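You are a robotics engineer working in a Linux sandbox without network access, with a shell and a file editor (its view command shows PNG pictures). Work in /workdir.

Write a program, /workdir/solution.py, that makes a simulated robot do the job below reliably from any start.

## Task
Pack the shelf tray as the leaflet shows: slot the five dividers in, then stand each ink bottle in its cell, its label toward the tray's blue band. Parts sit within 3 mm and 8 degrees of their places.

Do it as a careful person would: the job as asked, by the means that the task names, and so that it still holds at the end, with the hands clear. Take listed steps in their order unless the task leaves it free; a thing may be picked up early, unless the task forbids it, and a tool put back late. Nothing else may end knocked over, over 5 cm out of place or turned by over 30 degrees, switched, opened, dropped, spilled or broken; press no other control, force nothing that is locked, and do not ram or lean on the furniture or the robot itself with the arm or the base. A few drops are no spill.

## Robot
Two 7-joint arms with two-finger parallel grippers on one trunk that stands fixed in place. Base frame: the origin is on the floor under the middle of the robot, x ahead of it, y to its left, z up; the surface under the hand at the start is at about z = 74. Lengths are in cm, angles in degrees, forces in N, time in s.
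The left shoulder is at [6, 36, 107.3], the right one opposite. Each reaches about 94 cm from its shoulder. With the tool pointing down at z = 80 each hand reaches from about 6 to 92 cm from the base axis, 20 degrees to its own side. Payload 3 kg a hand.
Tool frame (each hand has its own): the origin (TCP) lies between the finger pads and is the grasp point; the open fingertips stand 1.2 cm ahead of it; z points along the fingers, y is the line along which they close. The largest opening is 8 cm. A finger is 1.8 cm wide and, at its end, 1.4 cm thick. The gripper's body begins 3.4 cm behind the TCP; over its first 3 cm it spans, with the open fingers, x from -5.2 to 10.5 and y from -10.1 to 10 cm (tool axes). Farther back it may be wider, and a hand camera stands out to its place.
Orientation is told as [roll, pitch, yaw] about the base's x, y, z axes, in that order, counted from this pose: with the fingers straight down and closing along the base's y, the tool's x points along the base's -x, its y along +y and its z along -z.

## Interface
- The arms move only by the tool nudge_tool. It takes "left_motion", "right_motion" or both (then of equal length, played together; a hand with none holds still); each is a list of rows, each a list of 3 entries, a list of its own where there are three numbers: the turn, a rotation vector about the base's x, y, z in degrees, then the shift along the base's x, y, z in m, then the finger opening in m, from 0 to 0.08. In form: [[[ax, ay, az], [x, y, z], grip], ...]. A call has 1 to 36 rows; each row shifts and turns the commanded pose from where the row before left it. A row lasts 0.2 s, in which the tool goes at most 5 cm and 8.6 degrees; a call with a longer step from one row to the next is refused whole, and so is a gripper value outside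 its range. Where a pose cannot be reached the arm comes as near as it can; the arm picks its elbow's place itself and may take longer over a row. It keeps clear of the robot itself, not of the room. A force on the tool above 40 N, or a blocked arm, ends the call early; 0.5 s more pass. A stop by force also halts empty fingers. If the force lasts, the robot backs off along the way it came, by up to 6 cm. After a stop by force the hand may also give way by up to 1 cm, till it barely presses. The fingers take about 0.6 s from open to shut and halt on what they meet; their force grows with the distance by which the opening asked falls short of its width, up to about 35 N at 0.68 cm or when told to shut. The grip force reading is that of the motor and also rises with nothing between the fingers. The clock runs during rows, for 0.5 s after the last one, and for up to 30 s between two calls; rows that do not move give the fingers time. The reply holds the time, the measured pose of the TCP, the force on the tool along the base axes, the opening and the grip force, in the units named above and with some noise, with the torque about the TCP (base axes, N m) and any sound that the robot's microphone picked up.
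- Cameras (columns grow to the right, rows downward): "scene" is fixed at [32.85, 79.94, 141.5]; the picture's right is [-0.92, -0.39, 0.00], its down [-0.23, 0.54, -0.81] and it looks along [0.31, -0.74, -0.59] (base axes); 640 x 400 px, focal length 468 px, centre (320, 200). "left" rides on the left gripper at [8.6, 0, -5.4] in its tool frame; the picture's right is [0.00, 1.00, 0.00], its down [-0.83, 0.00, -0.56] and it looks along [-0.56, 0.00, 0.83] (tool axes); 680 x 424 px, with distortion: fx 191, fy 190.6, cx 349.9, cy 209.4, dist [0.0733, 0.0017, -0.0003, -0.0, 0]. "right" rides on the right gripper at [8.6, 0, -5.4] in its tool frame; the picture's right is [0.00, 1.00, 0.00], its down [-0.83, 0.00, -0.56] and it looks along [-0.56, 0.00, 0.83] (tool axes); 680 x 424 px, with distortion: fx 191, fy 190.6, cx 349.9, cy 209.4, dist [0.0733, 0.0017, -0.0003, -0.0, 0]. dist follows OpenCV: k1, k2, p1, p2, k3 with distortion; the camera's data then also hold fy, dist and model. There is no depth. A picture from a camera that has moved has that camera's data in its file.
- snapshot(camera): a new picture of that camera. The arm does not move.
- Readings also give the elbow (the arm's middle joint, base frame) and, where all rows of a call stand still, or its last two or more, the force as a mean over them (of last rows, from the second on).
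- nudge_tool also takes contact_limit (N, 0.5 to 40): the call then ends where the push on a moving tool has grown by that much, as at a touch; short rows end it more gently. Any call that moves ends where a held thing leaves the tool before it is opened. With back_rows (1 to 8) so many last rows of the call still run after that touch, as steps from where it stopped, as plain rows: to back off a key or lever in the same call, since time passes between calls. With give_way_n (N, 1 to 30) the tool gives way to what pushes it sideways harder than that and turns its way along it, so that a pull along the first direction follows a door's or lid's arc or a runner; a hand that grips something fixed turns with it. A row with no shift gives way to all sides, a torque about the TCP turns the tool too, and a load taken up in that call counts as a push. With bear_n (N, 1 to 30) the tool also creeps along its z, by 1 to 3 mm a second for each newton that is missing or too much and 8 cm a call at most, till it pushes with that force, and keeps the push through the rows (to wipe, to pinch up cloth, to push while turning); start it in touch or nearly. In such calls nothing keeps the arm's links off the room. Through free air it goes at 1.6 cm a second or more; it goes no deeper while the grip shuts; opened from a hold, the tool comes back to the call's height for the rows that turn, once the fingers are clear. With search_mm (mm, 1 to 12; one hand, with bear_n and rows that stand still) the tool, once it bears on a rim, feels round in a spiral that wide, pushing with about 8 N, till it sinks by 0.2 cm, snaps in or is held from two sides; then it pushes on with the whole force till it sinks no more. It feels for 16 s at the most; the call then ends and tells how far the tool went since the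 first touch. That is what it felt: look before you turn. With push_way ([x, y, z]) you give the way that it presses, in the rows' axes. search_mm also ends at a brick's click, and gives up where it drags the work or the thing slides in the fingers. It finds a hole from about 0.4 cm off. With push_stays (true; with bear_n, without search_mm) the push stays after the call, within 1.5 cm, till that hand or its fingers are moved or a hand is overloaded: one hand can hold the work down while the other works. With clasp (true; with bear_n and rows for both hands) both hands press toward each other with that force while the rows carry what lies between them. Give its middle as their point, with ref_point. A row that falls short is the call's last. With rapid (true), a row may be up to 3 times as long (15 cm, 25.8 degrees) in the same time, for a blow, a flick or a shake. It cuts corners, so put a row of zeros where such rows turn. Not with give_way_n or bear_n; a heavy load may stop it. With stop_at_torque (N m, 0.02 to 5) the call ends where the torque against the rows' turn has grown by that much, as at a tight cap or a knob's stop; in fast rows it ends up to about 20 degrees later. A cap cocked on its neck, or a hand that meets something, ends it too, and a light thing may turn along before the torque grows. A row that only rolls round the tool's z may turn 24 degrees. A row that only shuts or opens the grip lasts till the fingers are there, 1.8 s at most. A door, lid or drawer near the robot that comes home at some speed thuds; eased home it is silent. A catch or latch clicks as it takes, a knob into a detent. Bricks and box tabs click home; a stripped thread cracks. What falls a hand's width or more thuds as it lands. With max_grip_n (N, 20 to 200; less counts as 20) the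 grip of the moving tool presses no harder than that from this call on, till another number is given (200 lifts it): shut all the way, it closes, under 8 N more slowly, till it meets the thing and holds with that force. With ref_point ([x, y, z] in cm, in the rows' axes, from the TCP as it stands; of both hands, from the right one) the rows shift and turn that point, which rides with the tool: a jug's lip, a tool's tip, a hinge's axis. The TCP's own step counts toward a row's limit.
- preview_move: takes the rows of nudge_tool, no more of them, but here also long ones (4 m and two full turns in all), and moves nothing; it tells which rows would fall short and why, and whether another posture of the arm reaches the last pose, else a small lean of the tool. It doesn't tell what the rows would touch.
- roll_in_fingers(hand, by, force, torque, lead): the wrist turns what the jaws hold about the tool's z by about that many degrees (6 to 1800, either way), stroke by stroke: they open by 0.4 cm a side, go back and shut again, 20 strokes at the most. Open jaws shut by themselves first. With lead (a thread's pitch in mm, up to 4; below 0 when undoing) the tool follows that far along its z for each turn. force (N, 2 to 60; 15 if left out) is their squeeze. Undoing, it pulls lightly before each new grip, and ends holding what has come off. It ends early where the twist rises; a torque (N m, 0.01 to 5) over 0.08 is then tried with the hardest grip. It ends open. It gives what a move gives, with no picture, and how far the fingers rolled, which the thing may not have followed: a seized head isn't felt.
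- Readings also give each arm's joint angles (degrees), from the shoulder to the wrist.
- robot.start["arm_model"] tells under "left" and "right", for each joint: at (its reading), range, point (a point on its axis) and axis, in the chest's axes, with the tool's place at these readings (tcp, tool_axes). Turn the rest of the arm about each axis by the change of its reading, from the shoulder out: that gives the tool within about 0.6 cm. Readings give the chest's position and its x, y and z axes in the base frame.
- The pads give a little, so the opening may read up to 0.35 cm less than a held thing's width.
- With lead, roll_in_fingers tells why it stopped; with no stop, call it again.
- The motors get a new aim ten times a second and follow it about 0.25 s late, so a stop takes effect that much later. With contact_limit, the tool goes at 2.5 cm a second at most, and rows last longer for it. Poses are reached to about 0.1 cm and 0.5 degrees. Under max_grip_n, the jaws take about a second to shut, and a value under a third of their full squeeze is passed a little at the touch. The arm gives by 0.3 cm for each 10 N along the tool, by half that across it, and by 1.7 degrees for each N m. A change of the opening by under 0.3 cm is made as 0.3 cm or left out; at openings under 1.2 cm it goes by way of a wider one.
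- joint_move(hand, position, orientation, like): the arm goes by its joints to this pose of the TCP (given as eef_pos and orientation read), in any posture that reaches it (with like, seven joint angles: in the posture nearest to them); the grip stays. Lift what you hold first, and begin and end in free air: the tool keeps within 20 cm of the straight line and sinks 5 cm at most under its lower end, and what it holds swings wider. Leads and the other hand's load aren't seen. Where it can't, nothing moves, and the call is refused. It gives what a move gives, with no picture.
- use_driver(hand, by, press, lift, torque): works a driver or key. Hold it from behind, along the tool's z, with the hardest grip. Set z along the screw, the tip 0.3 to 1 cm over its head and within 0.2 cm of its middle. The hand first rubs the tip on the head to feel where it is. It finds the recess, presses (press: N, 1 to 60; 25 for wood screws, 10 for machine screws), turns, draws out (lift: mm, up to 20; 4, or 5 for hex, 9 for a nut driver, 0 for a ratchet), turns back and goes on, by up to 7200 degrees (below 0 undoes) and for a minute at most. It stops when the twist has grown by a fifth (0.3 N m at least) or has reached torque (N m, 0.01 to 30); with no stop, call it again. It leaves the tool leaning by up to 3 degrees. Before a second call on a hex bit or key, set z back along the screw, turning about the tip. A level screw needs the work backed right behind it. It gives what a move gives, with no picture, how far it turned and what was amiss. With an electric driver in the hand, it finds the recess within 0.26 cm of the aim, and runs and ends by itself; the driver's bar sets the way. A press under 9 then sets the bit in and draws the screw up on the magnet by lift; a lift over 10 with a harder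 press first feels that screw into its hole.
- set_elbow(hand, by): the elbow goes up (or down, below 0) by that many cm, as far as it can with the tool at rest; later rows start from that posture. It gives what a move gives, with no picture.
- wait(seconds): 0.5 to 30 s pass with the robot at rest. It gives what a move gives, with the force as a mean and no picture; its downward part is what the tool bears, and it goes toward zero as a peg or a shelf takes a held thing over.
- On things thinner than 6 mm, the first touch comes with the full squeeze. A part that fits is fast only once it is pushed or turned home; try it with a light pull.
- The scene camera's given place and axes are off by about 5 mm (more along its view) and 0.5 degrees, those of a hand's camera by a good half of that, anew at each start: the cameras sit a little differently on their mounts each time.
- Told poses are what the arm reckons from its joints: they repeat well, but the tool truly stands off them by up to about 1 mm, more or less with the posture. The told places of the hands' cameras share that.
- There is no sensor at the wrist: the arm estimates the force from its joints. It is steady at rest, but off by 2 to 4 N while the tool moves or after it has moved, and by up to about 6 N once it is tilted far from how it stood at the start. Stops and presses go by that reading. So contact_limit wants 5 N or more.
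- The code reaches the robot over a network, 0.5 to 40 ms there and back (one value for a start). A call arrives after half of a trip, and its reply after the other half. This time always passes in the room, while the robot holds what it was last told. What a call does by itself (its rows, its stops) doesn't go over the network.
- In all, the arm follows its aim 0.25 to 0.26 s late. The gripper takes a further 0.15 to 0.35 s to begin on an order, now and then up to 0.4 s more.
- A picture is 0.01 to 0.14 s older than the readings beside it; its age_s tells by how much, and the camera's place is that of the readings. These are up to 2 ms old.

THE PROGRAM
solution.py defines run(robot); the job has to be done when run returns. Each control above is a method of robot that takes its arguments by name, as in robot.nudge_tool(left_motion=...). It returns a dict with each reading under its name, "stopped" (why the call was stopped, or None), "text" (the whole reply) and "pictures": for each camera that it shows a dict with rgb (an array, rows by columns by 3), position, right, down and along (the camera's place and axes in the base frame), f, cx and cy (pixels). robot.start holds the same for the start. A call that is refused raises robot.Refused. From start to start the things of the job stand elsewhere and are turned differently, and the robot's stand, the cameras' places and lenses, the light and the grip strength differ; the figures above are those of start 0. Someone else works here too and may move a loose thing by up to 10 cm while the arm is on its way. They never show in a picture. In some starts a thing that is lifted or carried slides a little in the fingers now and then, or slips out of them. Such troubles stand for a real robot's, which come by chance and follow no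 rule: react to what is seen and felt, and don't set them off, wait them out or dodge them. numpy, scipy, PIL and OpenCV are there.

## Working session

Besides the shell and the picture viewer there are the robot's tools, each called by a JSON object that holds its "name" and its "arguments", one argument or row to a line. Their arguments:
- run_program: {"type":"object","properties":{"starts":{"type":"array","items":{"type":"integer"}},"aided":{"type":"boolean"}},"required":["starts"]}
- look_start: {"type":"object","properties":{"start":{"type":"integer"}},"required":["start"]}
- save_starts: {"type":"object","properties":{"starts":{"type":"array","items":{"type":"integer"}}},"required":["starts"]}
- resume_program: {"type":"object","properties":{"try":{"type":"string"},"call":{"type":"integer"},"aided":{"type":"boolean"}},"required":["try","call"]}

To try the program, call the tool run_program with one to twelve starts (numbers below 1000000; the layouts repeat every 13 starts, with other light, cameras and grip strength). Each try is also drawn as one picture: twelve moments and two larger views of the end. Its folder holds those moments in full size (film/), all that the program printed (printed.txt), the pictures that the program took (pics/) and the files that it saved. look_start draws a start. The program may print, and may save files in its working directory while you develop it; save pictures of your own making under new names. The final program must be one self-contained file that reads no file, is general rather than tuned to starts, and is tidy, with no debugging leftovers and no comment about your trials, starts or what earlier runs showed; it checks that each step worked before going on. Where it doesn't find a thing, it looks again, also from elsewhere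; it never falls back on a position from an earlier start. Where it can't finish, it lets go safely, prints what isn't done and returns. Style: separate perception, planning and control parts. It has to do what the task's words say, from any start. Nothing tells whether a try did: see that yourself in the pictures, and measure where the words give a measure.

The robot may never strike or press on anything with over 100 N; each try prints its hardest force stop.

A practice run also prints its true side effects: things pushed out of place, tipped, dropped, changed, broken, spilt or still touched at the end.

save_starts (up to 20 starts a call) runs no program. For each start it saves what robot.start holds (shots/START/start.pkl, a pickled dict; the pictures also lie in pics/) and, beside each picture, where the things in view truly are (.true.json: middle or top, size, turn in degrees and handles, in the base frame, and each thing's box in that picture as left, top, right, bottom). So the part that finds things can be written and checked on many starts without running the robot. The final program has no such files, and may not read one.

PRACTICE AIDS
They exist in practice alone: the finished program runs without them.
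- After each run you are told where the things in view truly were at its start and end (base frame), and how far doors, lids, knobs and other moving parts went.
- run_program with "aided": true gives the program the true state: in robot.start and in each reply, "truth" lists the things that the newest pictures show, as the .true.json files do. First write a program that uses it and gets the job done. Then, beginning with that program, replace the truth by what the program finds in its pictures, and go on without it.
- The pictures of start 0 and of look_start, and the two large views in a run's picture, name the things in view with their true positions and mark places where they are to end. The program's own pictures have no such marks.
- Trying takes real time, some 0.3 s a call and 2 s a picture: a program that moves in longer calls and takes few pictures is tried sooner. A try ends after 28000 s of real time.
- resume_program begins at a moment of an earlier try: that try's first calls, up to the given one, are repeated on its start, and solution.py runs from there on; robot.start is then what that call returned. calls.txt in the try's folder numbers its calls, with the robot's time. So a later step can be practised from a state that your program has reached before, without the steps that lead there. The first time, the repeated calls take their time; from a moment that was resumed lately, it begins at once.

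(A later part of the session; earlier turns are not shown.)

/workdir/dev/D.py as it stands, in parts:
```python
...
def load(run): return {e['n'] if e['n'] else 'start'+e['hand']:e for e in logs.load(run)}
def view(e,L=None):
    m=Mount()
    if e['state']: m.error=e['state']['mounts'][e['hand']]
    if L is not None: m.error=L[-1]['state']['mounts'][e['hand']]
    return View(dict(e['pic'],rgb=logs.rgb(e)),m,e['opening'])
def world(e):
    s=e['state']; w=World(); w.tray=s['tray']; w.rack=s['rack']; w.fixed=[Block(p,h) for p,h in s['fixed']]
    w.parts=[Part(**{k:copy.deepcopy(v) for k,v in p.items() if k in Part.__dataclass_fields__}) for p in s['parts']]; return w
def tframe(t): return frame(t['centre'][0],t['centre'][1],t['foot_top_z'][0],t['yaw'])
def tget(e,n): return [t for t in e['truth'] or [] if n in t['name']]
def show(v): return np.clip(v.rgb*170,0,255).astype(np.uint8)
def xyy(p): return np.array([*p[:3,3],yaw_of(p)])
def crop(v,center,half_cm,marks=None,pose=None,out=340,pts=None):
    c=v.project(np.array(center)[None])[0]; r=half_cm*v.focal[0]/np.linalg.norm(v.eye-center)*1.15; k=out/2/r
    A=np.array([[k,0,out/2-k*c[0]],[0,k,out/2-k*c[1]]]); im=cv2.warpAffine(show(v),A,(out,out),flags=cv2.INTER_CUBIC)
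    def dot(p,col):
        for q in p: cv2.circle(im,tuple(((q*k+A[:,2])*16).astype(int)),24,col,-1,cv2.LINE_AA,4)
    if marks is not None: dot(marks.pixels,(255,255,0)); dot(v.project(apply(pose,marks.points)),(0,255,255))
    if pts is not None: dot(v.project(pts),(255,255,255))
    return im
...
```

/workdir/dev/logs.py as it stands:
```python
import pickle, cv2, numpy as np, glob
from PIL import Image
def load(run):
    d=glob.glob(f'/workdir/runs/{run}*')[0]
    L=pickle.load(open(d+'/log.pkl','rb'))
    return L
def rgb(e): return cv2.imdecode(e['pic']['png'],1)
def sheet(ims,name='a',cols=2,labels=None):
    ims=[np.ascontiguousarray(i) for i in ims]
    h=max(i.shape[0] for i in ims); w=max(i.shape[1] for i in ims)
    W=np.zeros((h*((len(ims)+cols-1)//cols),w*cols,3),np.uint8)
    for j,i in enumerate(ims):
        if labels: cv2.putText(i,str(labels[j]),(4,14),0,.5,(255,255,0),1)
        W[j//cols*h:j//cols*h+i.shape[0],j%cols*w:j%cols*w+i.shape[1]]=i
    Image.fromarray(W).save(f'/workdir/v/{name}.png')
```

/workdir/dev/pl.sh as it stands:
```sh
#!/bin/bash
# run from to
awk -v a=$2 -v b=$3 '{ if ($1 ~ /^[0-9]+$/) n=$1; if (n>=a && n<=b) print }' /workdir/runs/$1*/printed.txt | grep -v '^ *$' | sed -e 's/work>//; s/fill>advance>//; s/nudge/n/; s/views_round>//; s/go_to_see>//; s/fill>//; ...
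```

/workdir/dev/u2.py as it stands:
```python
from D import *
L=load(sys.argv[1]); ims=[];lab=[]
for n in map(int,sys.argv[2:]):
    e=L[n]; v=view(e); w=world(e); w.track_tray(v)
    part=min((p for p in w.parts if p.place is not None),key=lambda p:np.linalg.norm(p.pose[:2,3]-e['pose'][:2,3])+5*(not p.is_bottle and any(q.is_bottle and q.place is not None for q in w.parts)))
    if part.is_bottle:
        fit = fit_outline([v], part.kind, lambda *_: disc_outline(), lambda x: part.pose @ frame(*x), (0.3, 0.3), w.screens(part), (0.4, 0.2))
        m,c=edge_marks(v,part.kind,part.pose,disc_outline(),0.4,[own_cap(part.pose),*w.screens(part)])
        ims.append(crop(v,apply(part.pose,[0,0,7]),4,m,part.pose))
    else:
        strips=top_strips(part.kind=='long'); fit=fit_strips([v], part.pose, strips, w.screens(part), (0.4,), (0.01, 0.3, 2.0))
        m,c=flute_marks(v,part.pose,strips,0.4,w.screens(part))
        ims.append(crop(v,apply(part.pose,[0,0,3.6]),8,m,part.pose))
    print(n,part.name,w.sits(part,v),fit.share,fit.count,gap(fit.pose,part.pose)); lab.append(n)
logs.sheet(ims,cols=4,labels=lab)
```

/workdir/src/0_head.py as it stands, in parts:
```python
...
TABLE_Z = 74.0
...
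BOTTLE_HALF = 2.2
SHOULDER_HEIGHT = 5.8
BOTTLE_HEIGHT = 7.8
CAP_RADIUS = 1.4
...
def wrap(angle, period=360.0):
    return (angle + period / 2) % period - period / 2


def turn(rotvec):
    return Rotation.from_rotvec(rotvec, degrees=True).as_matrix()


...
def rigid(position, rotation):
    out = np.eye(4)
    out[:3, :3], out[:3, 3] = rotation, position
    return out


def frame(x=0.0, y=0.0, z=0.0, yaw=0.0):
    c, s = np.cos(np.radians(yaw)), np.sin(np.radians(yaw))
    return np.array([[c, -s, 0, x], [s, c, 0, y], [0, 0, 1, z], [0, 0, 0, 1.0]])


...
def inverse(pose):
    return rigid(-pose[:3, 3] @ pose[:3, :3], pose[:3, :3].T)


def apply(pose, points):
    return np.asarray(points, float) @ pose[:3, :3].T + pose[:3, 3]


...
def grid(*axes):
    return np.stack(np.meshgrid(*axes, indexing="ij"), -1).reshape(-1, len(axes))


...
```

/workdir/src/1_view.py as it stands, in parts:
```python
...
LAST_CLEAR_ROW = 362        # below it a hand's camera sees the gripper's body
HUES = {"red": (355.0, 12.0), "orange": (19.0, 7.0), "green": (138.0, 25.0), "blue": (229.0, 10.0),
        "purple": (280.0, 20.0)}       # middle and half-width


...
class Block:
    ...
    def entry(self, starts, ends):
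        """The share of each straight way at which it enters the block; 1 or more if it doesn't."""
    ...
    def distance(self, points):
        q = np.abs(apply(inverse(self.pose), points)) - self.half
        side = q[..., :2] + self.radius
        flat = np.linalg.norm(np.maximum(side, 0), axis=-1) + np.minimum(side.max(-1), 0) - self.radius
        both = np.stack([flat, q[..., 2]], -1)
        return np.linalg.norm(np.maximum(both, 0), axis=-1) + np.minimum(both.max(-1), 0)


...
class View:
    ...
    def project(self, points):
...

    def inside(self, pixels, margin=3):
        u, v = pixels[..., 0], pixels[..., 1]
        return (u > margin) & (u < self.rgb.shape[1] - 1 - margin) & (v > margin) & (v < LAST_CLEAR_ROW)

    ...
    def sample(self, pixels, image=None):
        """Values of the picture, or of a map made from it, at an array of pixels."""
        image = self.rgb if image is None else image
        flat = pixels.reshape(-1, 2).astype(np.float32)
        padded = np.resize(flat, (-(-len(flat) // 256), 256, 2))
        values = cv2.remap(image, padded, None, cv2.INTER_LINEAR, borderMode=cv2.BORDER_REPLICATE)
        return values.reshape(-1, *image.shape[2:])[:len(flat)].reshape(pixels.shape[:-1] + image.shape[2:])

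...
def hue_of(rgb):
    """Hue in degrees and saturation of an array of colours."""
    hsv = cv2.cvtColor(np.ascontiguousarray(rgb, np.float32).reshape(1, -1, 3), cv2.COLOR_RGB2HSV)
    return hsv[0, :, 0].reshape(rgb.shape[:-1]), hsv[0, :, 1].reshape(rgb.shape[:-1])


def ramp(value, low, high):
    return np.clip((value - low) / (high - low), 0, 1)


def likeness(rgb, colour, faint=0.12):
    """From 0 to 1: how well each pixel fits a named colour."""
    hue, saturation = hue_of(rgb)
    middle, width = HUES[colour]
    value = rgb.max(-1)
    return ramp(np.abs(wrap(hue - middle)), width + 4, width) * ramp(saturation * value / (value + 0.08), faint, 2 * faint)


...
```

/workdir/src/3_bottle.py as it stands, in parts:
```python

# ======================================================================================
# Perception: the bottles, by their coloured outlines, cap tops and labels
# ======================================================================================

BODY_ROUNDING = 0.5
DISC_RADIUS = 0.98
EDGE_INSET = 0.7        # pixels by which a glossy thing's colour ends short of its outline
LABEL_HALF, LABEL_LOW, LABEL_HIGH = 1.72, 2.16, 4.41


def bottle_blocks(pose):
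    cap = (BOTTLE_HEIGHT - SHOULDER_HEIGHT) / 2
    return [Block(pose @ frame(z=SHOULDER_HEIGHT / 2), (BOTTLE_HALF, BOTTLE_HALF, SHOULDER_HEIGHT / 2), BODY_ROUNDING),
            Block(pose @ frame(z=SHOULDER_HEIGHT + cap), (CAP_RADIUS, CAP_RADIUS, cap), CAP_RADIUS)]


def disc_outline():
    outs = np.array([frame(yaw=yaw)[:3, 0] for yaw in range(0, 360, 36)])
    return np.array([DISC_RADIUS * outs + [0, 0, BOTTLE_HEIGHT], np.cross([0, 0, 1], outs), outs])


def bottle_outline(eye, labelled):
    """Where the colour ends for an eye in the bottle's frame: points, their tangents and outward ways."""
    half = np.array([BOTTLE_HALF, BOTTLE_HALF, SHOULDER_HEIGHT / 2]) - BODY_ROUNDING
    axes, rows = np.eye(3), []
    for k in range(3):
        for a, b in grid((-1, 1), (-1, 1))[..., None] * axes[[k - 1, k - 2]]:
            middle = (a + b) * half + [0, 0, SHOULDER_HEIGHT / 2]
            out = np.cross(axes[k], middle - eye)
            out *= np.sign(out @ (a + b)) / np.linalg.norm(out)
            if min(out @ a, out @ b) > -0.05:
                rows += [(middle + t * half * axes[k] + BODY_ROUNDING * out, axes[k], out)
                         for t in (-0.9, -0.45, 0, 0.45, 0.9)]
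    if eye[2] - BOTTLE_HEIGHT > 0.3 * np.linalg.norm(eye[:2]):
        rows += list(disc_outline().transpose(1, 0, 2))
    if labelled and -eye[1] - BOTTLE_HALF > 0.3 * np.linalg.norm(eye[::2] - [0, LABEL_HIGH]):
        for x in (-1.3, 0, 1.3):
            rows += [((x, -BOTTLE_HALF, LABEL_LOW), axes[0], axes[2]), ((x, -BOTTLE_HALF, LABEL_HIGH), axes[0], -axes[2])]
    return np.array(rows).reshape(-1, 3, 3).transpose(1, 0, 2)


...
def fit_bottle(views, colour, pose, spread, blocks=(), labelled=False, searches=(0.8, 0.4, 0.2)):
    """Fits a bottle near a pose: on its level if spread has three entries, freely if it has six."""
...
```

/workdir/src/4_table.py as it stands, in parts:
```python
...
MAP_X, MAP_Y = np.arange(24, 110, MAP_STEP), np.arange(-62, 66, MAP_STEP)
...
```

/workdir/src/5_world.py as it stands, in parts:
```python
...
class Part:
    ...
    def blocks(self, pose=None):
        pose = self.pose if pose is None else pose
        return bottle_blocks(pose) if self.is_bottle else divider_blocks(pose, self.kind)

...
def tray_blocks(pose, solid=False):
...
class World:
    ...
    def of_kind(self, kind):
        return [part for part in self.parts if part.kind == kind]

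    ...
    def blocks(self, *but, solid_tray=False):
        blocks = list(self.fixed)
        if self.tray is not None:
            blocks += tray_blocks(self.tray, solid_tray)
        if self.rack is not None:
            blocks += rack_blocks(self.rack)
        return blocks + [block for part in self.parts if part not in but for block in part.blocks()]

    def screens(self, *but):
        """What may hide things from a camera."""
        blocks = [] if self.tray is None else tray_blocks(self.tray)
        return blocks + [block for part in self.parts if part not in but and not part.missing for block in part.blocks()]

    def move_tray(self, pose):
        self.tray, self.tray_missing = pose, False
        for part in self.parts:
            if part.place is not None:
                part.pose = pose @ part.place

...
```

```bash
cd /workdir; python - <<'E'
import re
p='src/1_view.py'; s=open(p).read()
s=s.replace('''HUES = {"red": (355.0, 12.0), "orange": (19.0, 7.0), "green": (138.0, 25.0), "blue": (229.0, 10.0),
        "purple": (280.0, 20.0)}       # middle and half-width
''','''# Each colour's hue, half its range, and the least saturation that sets it apart from grey and card.
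HUES = {"red": (355.0, 12.0, 0.12), "orange": (19.0, 7.0, 0.22), "green": (138.0, 25.0, 0.06),
        "blue": (229.0, 10.0, 0.06), "purple": (280.0, 20.0, 0.06)}
''')
s=s.replace('''    middle, width = HUES[colour]
    value = rgb.max(-1)
    return ramp(np.abs(wrap(hue - middle)), width + 4, width) * ramp(saturation * value / (value + 0.08), faint, 2 * faint)
''','''    middle, width, least = HUES[colour]
    value, faint = rgb.max(-1), max(faint, least)
    return (ramp(np.abs(wrap(hue - middle)), width + 4, width)
            * ramp(saturation * value / (value + 0.08), faint, 2 * faint))
''')
s=s.replace('''    def inside(self, pixels, margin=3):''','''    def rays(self, pixels):
        """Unit vectors from the eye through a list of pixels."""
        matrix = np.array([[self.focal[0], 0, self.centre[0]], [0, self.focal[1], self.centre[1]], [0, 0, 1]])
        flat = cv2.undistortPoints(np.reshape(pixels, (-1, 1, 2)).astype(float), matrix, self.lens)[:, 0]
        rays = np.column_stack([flat, np.ones(len(flat))]) @ self.pose[:3, :3].T
        return rays / np.linalg.norm(rays, axis=1, keepdims=True)

    def inside(self, pixels, margin=3):''')
open(p,'w').write(s)
p='src/3_bottle.py'; s=open(p).read()
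s+='''

# ======================================================================================
# Perception: a bottle that has fallen, in whatever pose
# ======================================================================================

class Clues:
    """What one picture tells of a stray bottle, once the known things in it are accounted for."""

    def __init__(self, view, colour, screens, lookalikes):
        self.view = view
        height, width = view.rgb.shape[:2]
        pixels = grid(np.arange(0.5, height, 2), np.arange(0.5, width, 2))[:, ::-1]
        ends = view.eye + 200 * view.rays(pixels)

        def depth_map(blocks):
            depth = np.ones(len(ends), np.float32)
            for block in blocks:
                corners = view.project(apply(block.pose, grid(*[(-half, 0, half) for half in block.half])))
                near = ((pixels > corners.min(0) - 6) & (pixels < corners.max(0) + 6)).all(1)
                depth[near] = np.minimum(depth[near], block.entry(view.eye, ends[near]))
            return cv2.resize(200 * depth.reshape(height // 2, -1), (width, height), interpolation=cv2.INTER_NEAREST)

        self.depth = depth_map([*view.fingers, *screens])
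        coloured = likeness(view.rgb, colour)
        taken = cv2.erode(depth_map(lookalikes), np.ones((5, 5))) < 200
        dark = ramp(view.rgb.max(-1), 0.6, 0.4) * ramp(np.ptp(view.rgb, axis=-1), 0.16, 0.1) * (1 - coloured)
        pale = ramp(view.rgb.min(-1), 0.3, 0.5) * ramp(hue_of(view.rgb)[1], 0.3, 0.2)
        body = 2 * coloured * np.where(taken, 0.5, 1) - 1
        self.maps = cv2.GaussianBlur(np.dstack([body, body + pale, 2 * dark - 1]).astype(np.float32), (0, 0), 1.0)

    def read(self, points):
        """At each point, from -1 to 1, how well the picture fits glass, glass or label, and cap; 0 if hidden."""
        pixels = self.view.project(points)
        in_front = np.linalg.norm(points - self.view.eye, axis=-1) < self.view.sample(pixels, self.depth) + 0.5
        return self.view.sample(pixels, self.maps) * (self.view.inside(pixels) & in_front)[..., None]


def bottle_skin():
    """Patches of a bottle's surface: middles, outward vectors as long as their areas, and which clue they show."""
    rows = []
    for yaw in range(0, 360, 90):
        face = frame(yaw=yaw)
        for x, z in grid((-1.65, -0.55, 0.55, 1.65), (0.6, 1.6, 2.7, 3.9, 5.1)):
            rows.append((*apply(face, (x, -BOTTLE_HALF + 0.1, z)), *-1.25 * face[:3, 1], LABEL_LOW < z < LABEL_HIGH))
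        rows += [(*apply(face, (x, 1.7, SHOULDER_HEIGHT)), 0, 0, 1.5, 0) for x in (0, 1.6)]
        rows += [(*apply(face, (0.4, 0.4, BOTTLE_HEIGHT)), 0, 0, 1.5, 0)]
        rows += [(*apply(face, (x, y, 0)), 0, 0, -2.2, 0) for x, y in ((0, 1.5), (1.5, 1.5))]
    for yaw, z in grid(range(0, 360, 30), (6.3, 7.3)):
        out = frame(yaw=yaw)[:3, 0]
        rows.append((*CAP_RADIUS * 0.95 * out[:2], z, *1.2 * out, 2))
    rows = np.array(rows, float)
    return rows[:, :3], rows[:, 3:6], rows[:, 6].astype(int)


def stray_places(clues, count=3):
    """Points over the table at which the pictures agree on glass of a colour that nothing known explains."""
    axes = MAP_X[::4], MAP_Y[::4], TABLE_Z + np.arange(1.0, 11)
    points = grid(*axes)
    votes = np.array([clue.read(points)[:, 0] for clue in clues])
    score = np.maximum(votes, 0).sum(0) + 0.6 * np.minimum(votes, 0).sum(0)
    score = ndimage.uniform_filter(score.reshape([len(axis) for axis in axes]), 3)
    peaks = np.flatnonzero((score == ndimage.maximum_filter(score, 7)) & (score > 0.5))
    return points[peaks[np.argsort(-score.ravel()[peaks])[:count]]]


def stray_poses(clues, middle, count=4):
    """Rough poses of a bottle whose body lies near a point, by a random search; the likeliest first."""
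    rng = np.random.default_rng(0)
    points, outs, kinds = bottle_skin()
    body = bottle_blocks(frame(z=0.15))[0]
    body.half = tuple(np.array(body.half) - 0.3)
    centre = np.array([0, 0, SHOULDER_HEIGHT / 2])

    def merit(places, rotations):
        placed = places[:, None] + (points - centre) @ rotations.transpose(0, 2, 1)
        total = -20 * np.maximum(TABLE_Z - placed[..., 2].min(1), 0)
        for clue in clues:
            eye = ((clue.view.eye - places)[:, None] @ rotations) + centre
            rays = eye - points
            area = np.maximum((rays * outs).sum(-1) / np.linalg.norm(rays, axis=-1), 0) * (body.entry(eye, points) >= 1)
            total += (area * clue.read(placed)[:, np.arange(len(points)), kinds]).sum(1)
        return total

    places = middle + rng.normal(size=(2500, 3)) * 0.8
    rotations = Rotation.random(len(places), rng).as_matrix()
    scores = merit(places, rotations)
    for keep, scale in ((60, 1.0), (50, 0.7), (40, 0.5), (30, 0.35), (20, 0.25), (12, 0.15), (12, 0.1)):
        best = np.argsort(-scores)[:keep]
        steps = rng.normal(size=(keep, 40, 6)) * scale * (np.arange(40) > 0)[:, None]
        places = (places[best, None] + 0.6 * steps[..., :3]).reshape(-1, 3)
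        rotations = turn(16 * steps[..., 3:].reshape(-1, 3)) @ np.repeat(rotations[best], 40, 0)
        scores = merit(places, rotations)
        best = scores.reshape(keep, 40).argmax(1) + 40 * np.arange(keep)
        places, rotations, scores = places[best], rotations[best], scores[best]
    return [(rigid(places[k] - rotations[k] @ centre, rotations[k]), scores[k]) for k in np.argsort(-scores)[:count]]
'''
open(p,'w').write(s)
E
cd dev; python u2.py 007_start0 153 169 171 173 175 192 194 | cut -c1-70
cat > u6.py <<'E'
from D import *
import time
run,colour=sys.argv[1:3]; L=load(run); ns=list(map(int,sys.argv[3:])); w=world(L[ns[-1]+1]); V=[view(L[n]) for n in ns]
print([(t['centre'],t['yaw'],t['tilt']) for t in tget(L[ns[-1]],colour)])
parts=[p for p in w.of_kind(colour)]; print([(xyy(p.pose),p.missing,p.place is not None) for p in parts])
part=[p for p in parts if p.missing or p.place is None][0]
t0=time.time()
alike=[b for p in parts if p is not part and not p.missing for b in p.blocks()]+w.fixed+(tray_blocks(w.tray) if colour=='blue' else [])
C=[Clues(v,colour,w.screens(part),alike) for v in V]; t1=time.time()
P=stray_places(C); print(P); t2=time.time()
R=stray_poses(C,P[0]); t3=time.time(); best=None
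for pose,s in R:
    f=fit_bottle(V,colour,pose,(0.4,0.4,0.4,8,8,8),w.screens(part),False,(0.6,0.4,0.2))
    print('%.0f'%s,apply(pose,[0,0,3.9]),pose[:3,2],'|',apply(f.pose,[0,0,3.9]),f.pose[:3,2],f.pose[2,:2],'%.2f'%f.share,f.count)
    if best is None or f.share>best.share: best=f
print('t',t1-t0,t2-t1,t3-t2,time.time()-t3)
logs.sheet([crop(v,apply(best.pose,[0,0,3.9]),7,pts=apply(best.pose,bottle_outline(apply(inverse(best.pose),v.eye),False)[0])) for v in V],cols=3)
E
python u6.py 007_start2 red 137 139 141
```

```text
153 red bottle True 0.8333333333333334 10 (np.float64(0.05537021624053
169 orange bottle True 0.8333333333333334 10 (np.float64(0.07846993428
171 orange bottle True 0.8333333333333334 10 (np.float64(0.07887718852
173 orange bottle True 0.8333333333333334 10 (np.float64(0.10916966689
175 orange bottle True 0.8333333333333334 10 (np.float64(0.14413609614
192 orange bottle True 0.8333333333333334 10 (np.float64(0.03920225672
194 orange bottle True 0.8333333333333334 10 (np.float64(0.07741019642
[([38.9, 9.5, 76.2], -120.0, 90), ([90.8, -31.2, 77.9], 56.0, 0)]
[(array([43.97, 13.49, 74.  ,  0.  ]), np.True_, False), (array([ 90.78, -31.22,  74.  ,  56.48]), np.False_, False)]
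[[38. 11. 77.]]
98 [38.89  9.34 76.31] [ 0.03 -1.   -0.07] | [38.85  9.47 76.24] [ 0.02 -1.    0.01] [ 0. -1.] 0.87 103
98 [38.97  9.33 76.24] [ 0.03 -1.   -0.06] | [38.85  9.47 76.24] [ 0.02 -1.    0.01] [ 0. -1.] 0.86 103
98 [38.96  9.3  76.28] [ 0.04 -1.   -0.06] | [38.85  9.47 76.23] [ 0.02 -1.    0.01] [1. 0.] 0.88 103
98 [38.9   9.29 76.31] [ 0.03 -1.   -0.04] | [38.85  9.47 76.24] [ 0.02 -1.    0.01] [ 0. -1.] 0.88 103
t 0.5271830558776855 0.04063558578491211 1.2766304016113281 0.11841726303100586
```

View /workdir/v/a.png

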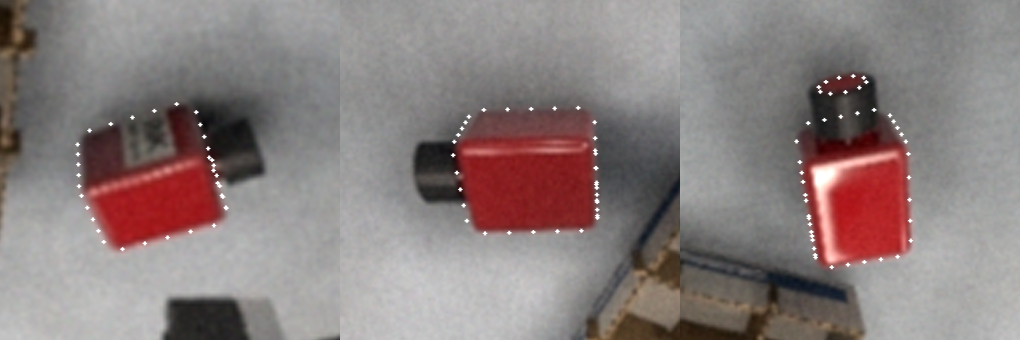

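```bash
cd /workdir; dev/pl.sh 007_start0 1216 1279 | cut -c1-110 | grep -v '^Not' | head -60
```

```text
1216 2241.3 n l recover n14 p[45.96,6.47,86.97] o[1.5,-1.0,-71.8] F[0.8,0.4,-0.7] g2.72 row 3 (left hand): the
1217 2242.4 n l recover>let_go n1 p[45.96,6.47,86.96] o[1.5,-0.9,-71.8] F[-0.1,0.0,0.3] g3.64 
1218 2243.9 n l recover>let_go n5 p[45.93,6.47,95.0] o[1.6,-1.0,-71.8] F[-0.4,-1.1,-0.7] g3.64 
1220 2245.9 snap l recover>look
1221 2249.0 n l take>fly n6 p[45.91,6.48,103.99] o[1.5,-0.9,-71.8] F[0.0,-0.2,0.3] g5.04 
Setback: the left arm found no way: it found no way there; nothing moved.
1223 2251.0 snap l recover>look
Setback: the left arm found no way: it found no way there; nothing moved.
1225 2254.0 snap l recover>look
Setback: the left arm found no way: it found no way there; nothing moved.
1227 2257.0 snap l recover>look
Setback: the left arm found no way: it found no way there; nothing moved.
1229 2260.1 snap l recover>look
Setback: the left arm found no way: it found no way there; nothing moved.
1231 2262.9 snap l recover>look
Setback: the left arm found no way: it found no way there; nothing moved.
1233 2265.7 snap l recover>look
Setback: the left arm found no way: it found no way there; nothing moved.
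1235 2268.5 snap l recover>look
Setback: the left arm found no way: it found no way there; nothing moved.
1237 2271.2 snap l recover>look
Setback: the left arm found no way: it found no way there; nothing moved.
1239 2273.8 snap l recover>look
Setback: the left arm found no way: it found no way there; nothing moved.
1241 2276.4 snap l recover>look
1242 2279.3 n l inspect>fly n8 p[56.39,3.6,95.49] o[0.4,-20.2,-80.0] F[-0.5,-2.3,-1.1] g5.04 
1243 2279.3 snap l inspect>look
1244 2285.4 n l inspect>fly n23 p[55.73,1.46,87.86] o[-0.1,-0.1,60.1] F[-0.9,-0.9,0.4] g5.04 
1245 2285.4 snap l inspect>look
1246 2293.9 n l inspect>fly n35 p[58.07,2.05,87.93] o[-0.2,0.0,159.8] F[-0.4,-0.3,0.7] g5.04 
1247 2293.9 snap l inspect>look
Stopping: the tray is not where it was.
1248 2301.7 n l finish>fly n33 p[41.99,45.85,101.96] o[-0.1,-0.3,-0.2] F[-0.1,-2.2,-0.1] g5.04 
1249 2302.8 n r finish>fly n3 p[42.02,-46.04,102.01] o[0.0,0.0,-0.1] F[0.9,-0.2,0.5] g5.04 
cpu 584
```

```bash
cd /workdir/dev; cat > u7.py <<'E'
from D import *
import time
L=load('007_start0'); ns=(1243,1245,1247); colour='orange'; w=world(L[1248]); V=[view(L[n]) for n in ns]
w.move_tray(tframe(tget(L[1247],'tray')[0]))
print([(p.name,p.place is not None,p.missing) for p in w.parts if p.place is None])
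o=w.of_kind('orange'); o[0].place=frame(-5,-2.5,.4); o[0].missing=False; o[1].place=None; o[1].missing=True; w.move_tray(w.tray); part=o[1]
print([(t['centre'],t['yaw'],t['tilt']) for t in tget(L[ns[-1]],colour)])
alike=o[0].blocks()+w.fixed
C=[Clues(v,colour,w.screens(part),alike) for v in V]
P=stray_places(C); print(P)
R=stray_poses(C,P[0]); best=None
for pose,s in R:
    f=fit_bottle(V,colour,pose,(0.4,0.4,0.4,8,8,8),w.screens(part),False,(0.6,0.4,0.2))
    print('%.0f'%s,apply(pose,[0,0,3.9]),pose[:3,2],'|',apply(f.pose,[0,0,3.9]),f.pose[:3,2],f.pose[2,:2],'%.2f'%f.share,f.count)
    if best is None or f.share>best.share: best=f
logs.sheet([crop(v,apply(best.pose,[0,0,3.9]),7,pts=apply(best.pose,bottle_outline(apply(inverse(best.pose),v.eye),False)[0])) for v in V],cols=3)
E
python u7.py
```

```text
[('short divider', False, True), ('short divider', False, True), ('short divider', False, True), ('orange bottle', False, np.True_), ('orange bottle', False, np.True_), ('blue bottle', False, np.False_)]
[([48.8, 10.2, 80.2], -28.0, 90), ([43.2, 4.3, 78.3], -44.0, 0)]
[[47. 10. 79.]
 [47. 16. 75.]]
45 [48.19  9.03 77.41] [ 0.82 -0.07 -0.56] | [48.71  8.51 78.42] [ 0.94 -0.24 -0.25] [0.96 0.16] 0.18 49
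44 [48.21  8.93 77.53] [ 0.81 -0.06 -0.58] | [48.87  9.13 77.78] [ 0.94 -0.15 -0.3 ] [-0.95  0.04] 0.13 47
44 [48.22  9.1  77.36] [ 0.82 -0.11 -0.56] | [48.74  8.78 78.2 ] [ 0.92 -0.02 -0.39] [ 0.88 -0.26] 0.15 53
44 [48.23  8.91 77.78] [ 0.84 -0.45 -0.31] | [48.75  9.23 77.83] [ 0.89 -0.46 -0.02] [-0.99 -0.15] 0.18 45
```

View /workdir/v/a.png

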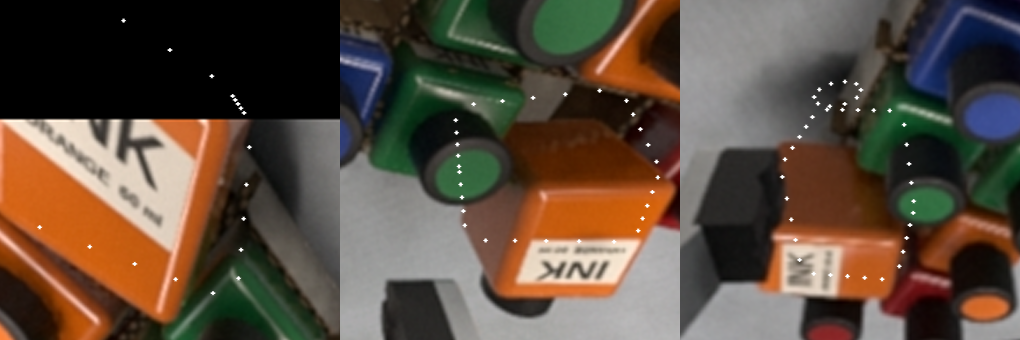

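```bash
cd /workdir; python - <<'E'
p='src/3_bottle.py'; s=open(p).read()
s=s.replace('''def stray_poses(clues, middle, count=4):
    """Rough poses of a bottle whose body lies near a point, by a random search; the likeliest first."""''','''def stray_poses(clues, middle, blocks, count=4):
    """Rough poses of a bottle whose body lies near a point, by a random search; the likeliest first."""''')
s=s.replace('''    centre = np.array([0, 0, SHOULDER_HEIGHT / 2])

    def merit(places, rotations):
        placed = places[:, None] + (points - centre) @ rotations.transpose(0, 2, 1)
        total = -20 * np.maximum(TABLE_Z - placed[..., 2].min(1), 0)
''','''    centre = np.array([0, 0, SHOULDER_HEIGHT / 2])
    space = middle + grid(*[np.arange(-20, 21) * 0.45] * 3)
    room = np.min([space[:, 2] - TABLE_Z] + [block.distance(space) for block in blocks if block.distance(middle) < 9], 0)

    def merit(places, rotations):
        placed = places[:, None] + (points - centre) @ rotations.transpose(0, 2, 1)
        solid = np.concatenate([placed, (placed[:, ::3] + places[:, None]) / 2], 1)
        free = ndimage.map_coordinates(room.reshape(41, 41, 41), np.moveaxis(solid - middle, -1, 0) / 0.45 + 20,
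                                       order=1, mode="nearest")
        total = -3 * np.maximum(0.1 - free, 0).sum(1) - 5 * np.maximum(free.min(1) - 0.4, 0)
''')
s=s.replace("places = middle + rng.normal(size=(2500, 3)) * 0.8","places = middle + rng.normal(size=(4000, 3)) * 1.2")
s=s.replace("for keep, scale in ((60, 1.0), (50, 0.7),","for keep, scale in ((80, 1.2), (70, 1.0), (50, 0.7),")
open(p,'w').write(s)
E
cd dev; sed -i 's/stray_poses(C,P\[0\])/stray_poses(C,P[0],w.screens(part))/' u6.py u7.py; python u6.py 007_start2 red 137 139 141 | tail -2; python u7.py
```

```text
98 [38.93  9.37 76.32] [ 0.04 -1.   -0.06] | [38.85  9.47 76.24] [ 0.02 -1.    0.01] [-0.  1.] 0.87 103
t 0.5052409172058105 0.0384371280670166 2.100076913833618 0.12279224395751953
[('short divider', False, True), ('short divider', False, True), ('short divider', False, True), ('orange bottle', False, np.True_), ('orange bottle', False, np.True_), ('blue bottle', False, np.False_)]
[([48.8, 10.2, 80.2], -28.0, 90), ([43.2, 4.3, 78.3], -44.0, 0)]
[[47. 10. 79.]
 [47. 16. 75.]]
43 [48.75  9.91 80.3 ] [0.52 0.85 0.12] | [48.76 10.21 80.19] [ 0.46  0.89 -0.02] [1.   0.02] 0.62 52
42 [48.72  9.96 80.27] [0.52 0.84 0.13] | [48.77 10.2  80.19] [ 0.46  0.89 -0.03] [1.   0.02] 0.66 50
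42 [48.72  9.88 80.33] [0.52 0.84 0.12] | [48.76 10.21 80.19] [ 0.46  0.89 -0.02] [ 0.02 -1.  ] 0.60 52
42 [48.81  9.84 80.3 ] [0.5  0.86 0.11] | [48.78 10.22 80.22] [0.5  0.86 0.03] [0.08 1.  ] 0.62 56
```

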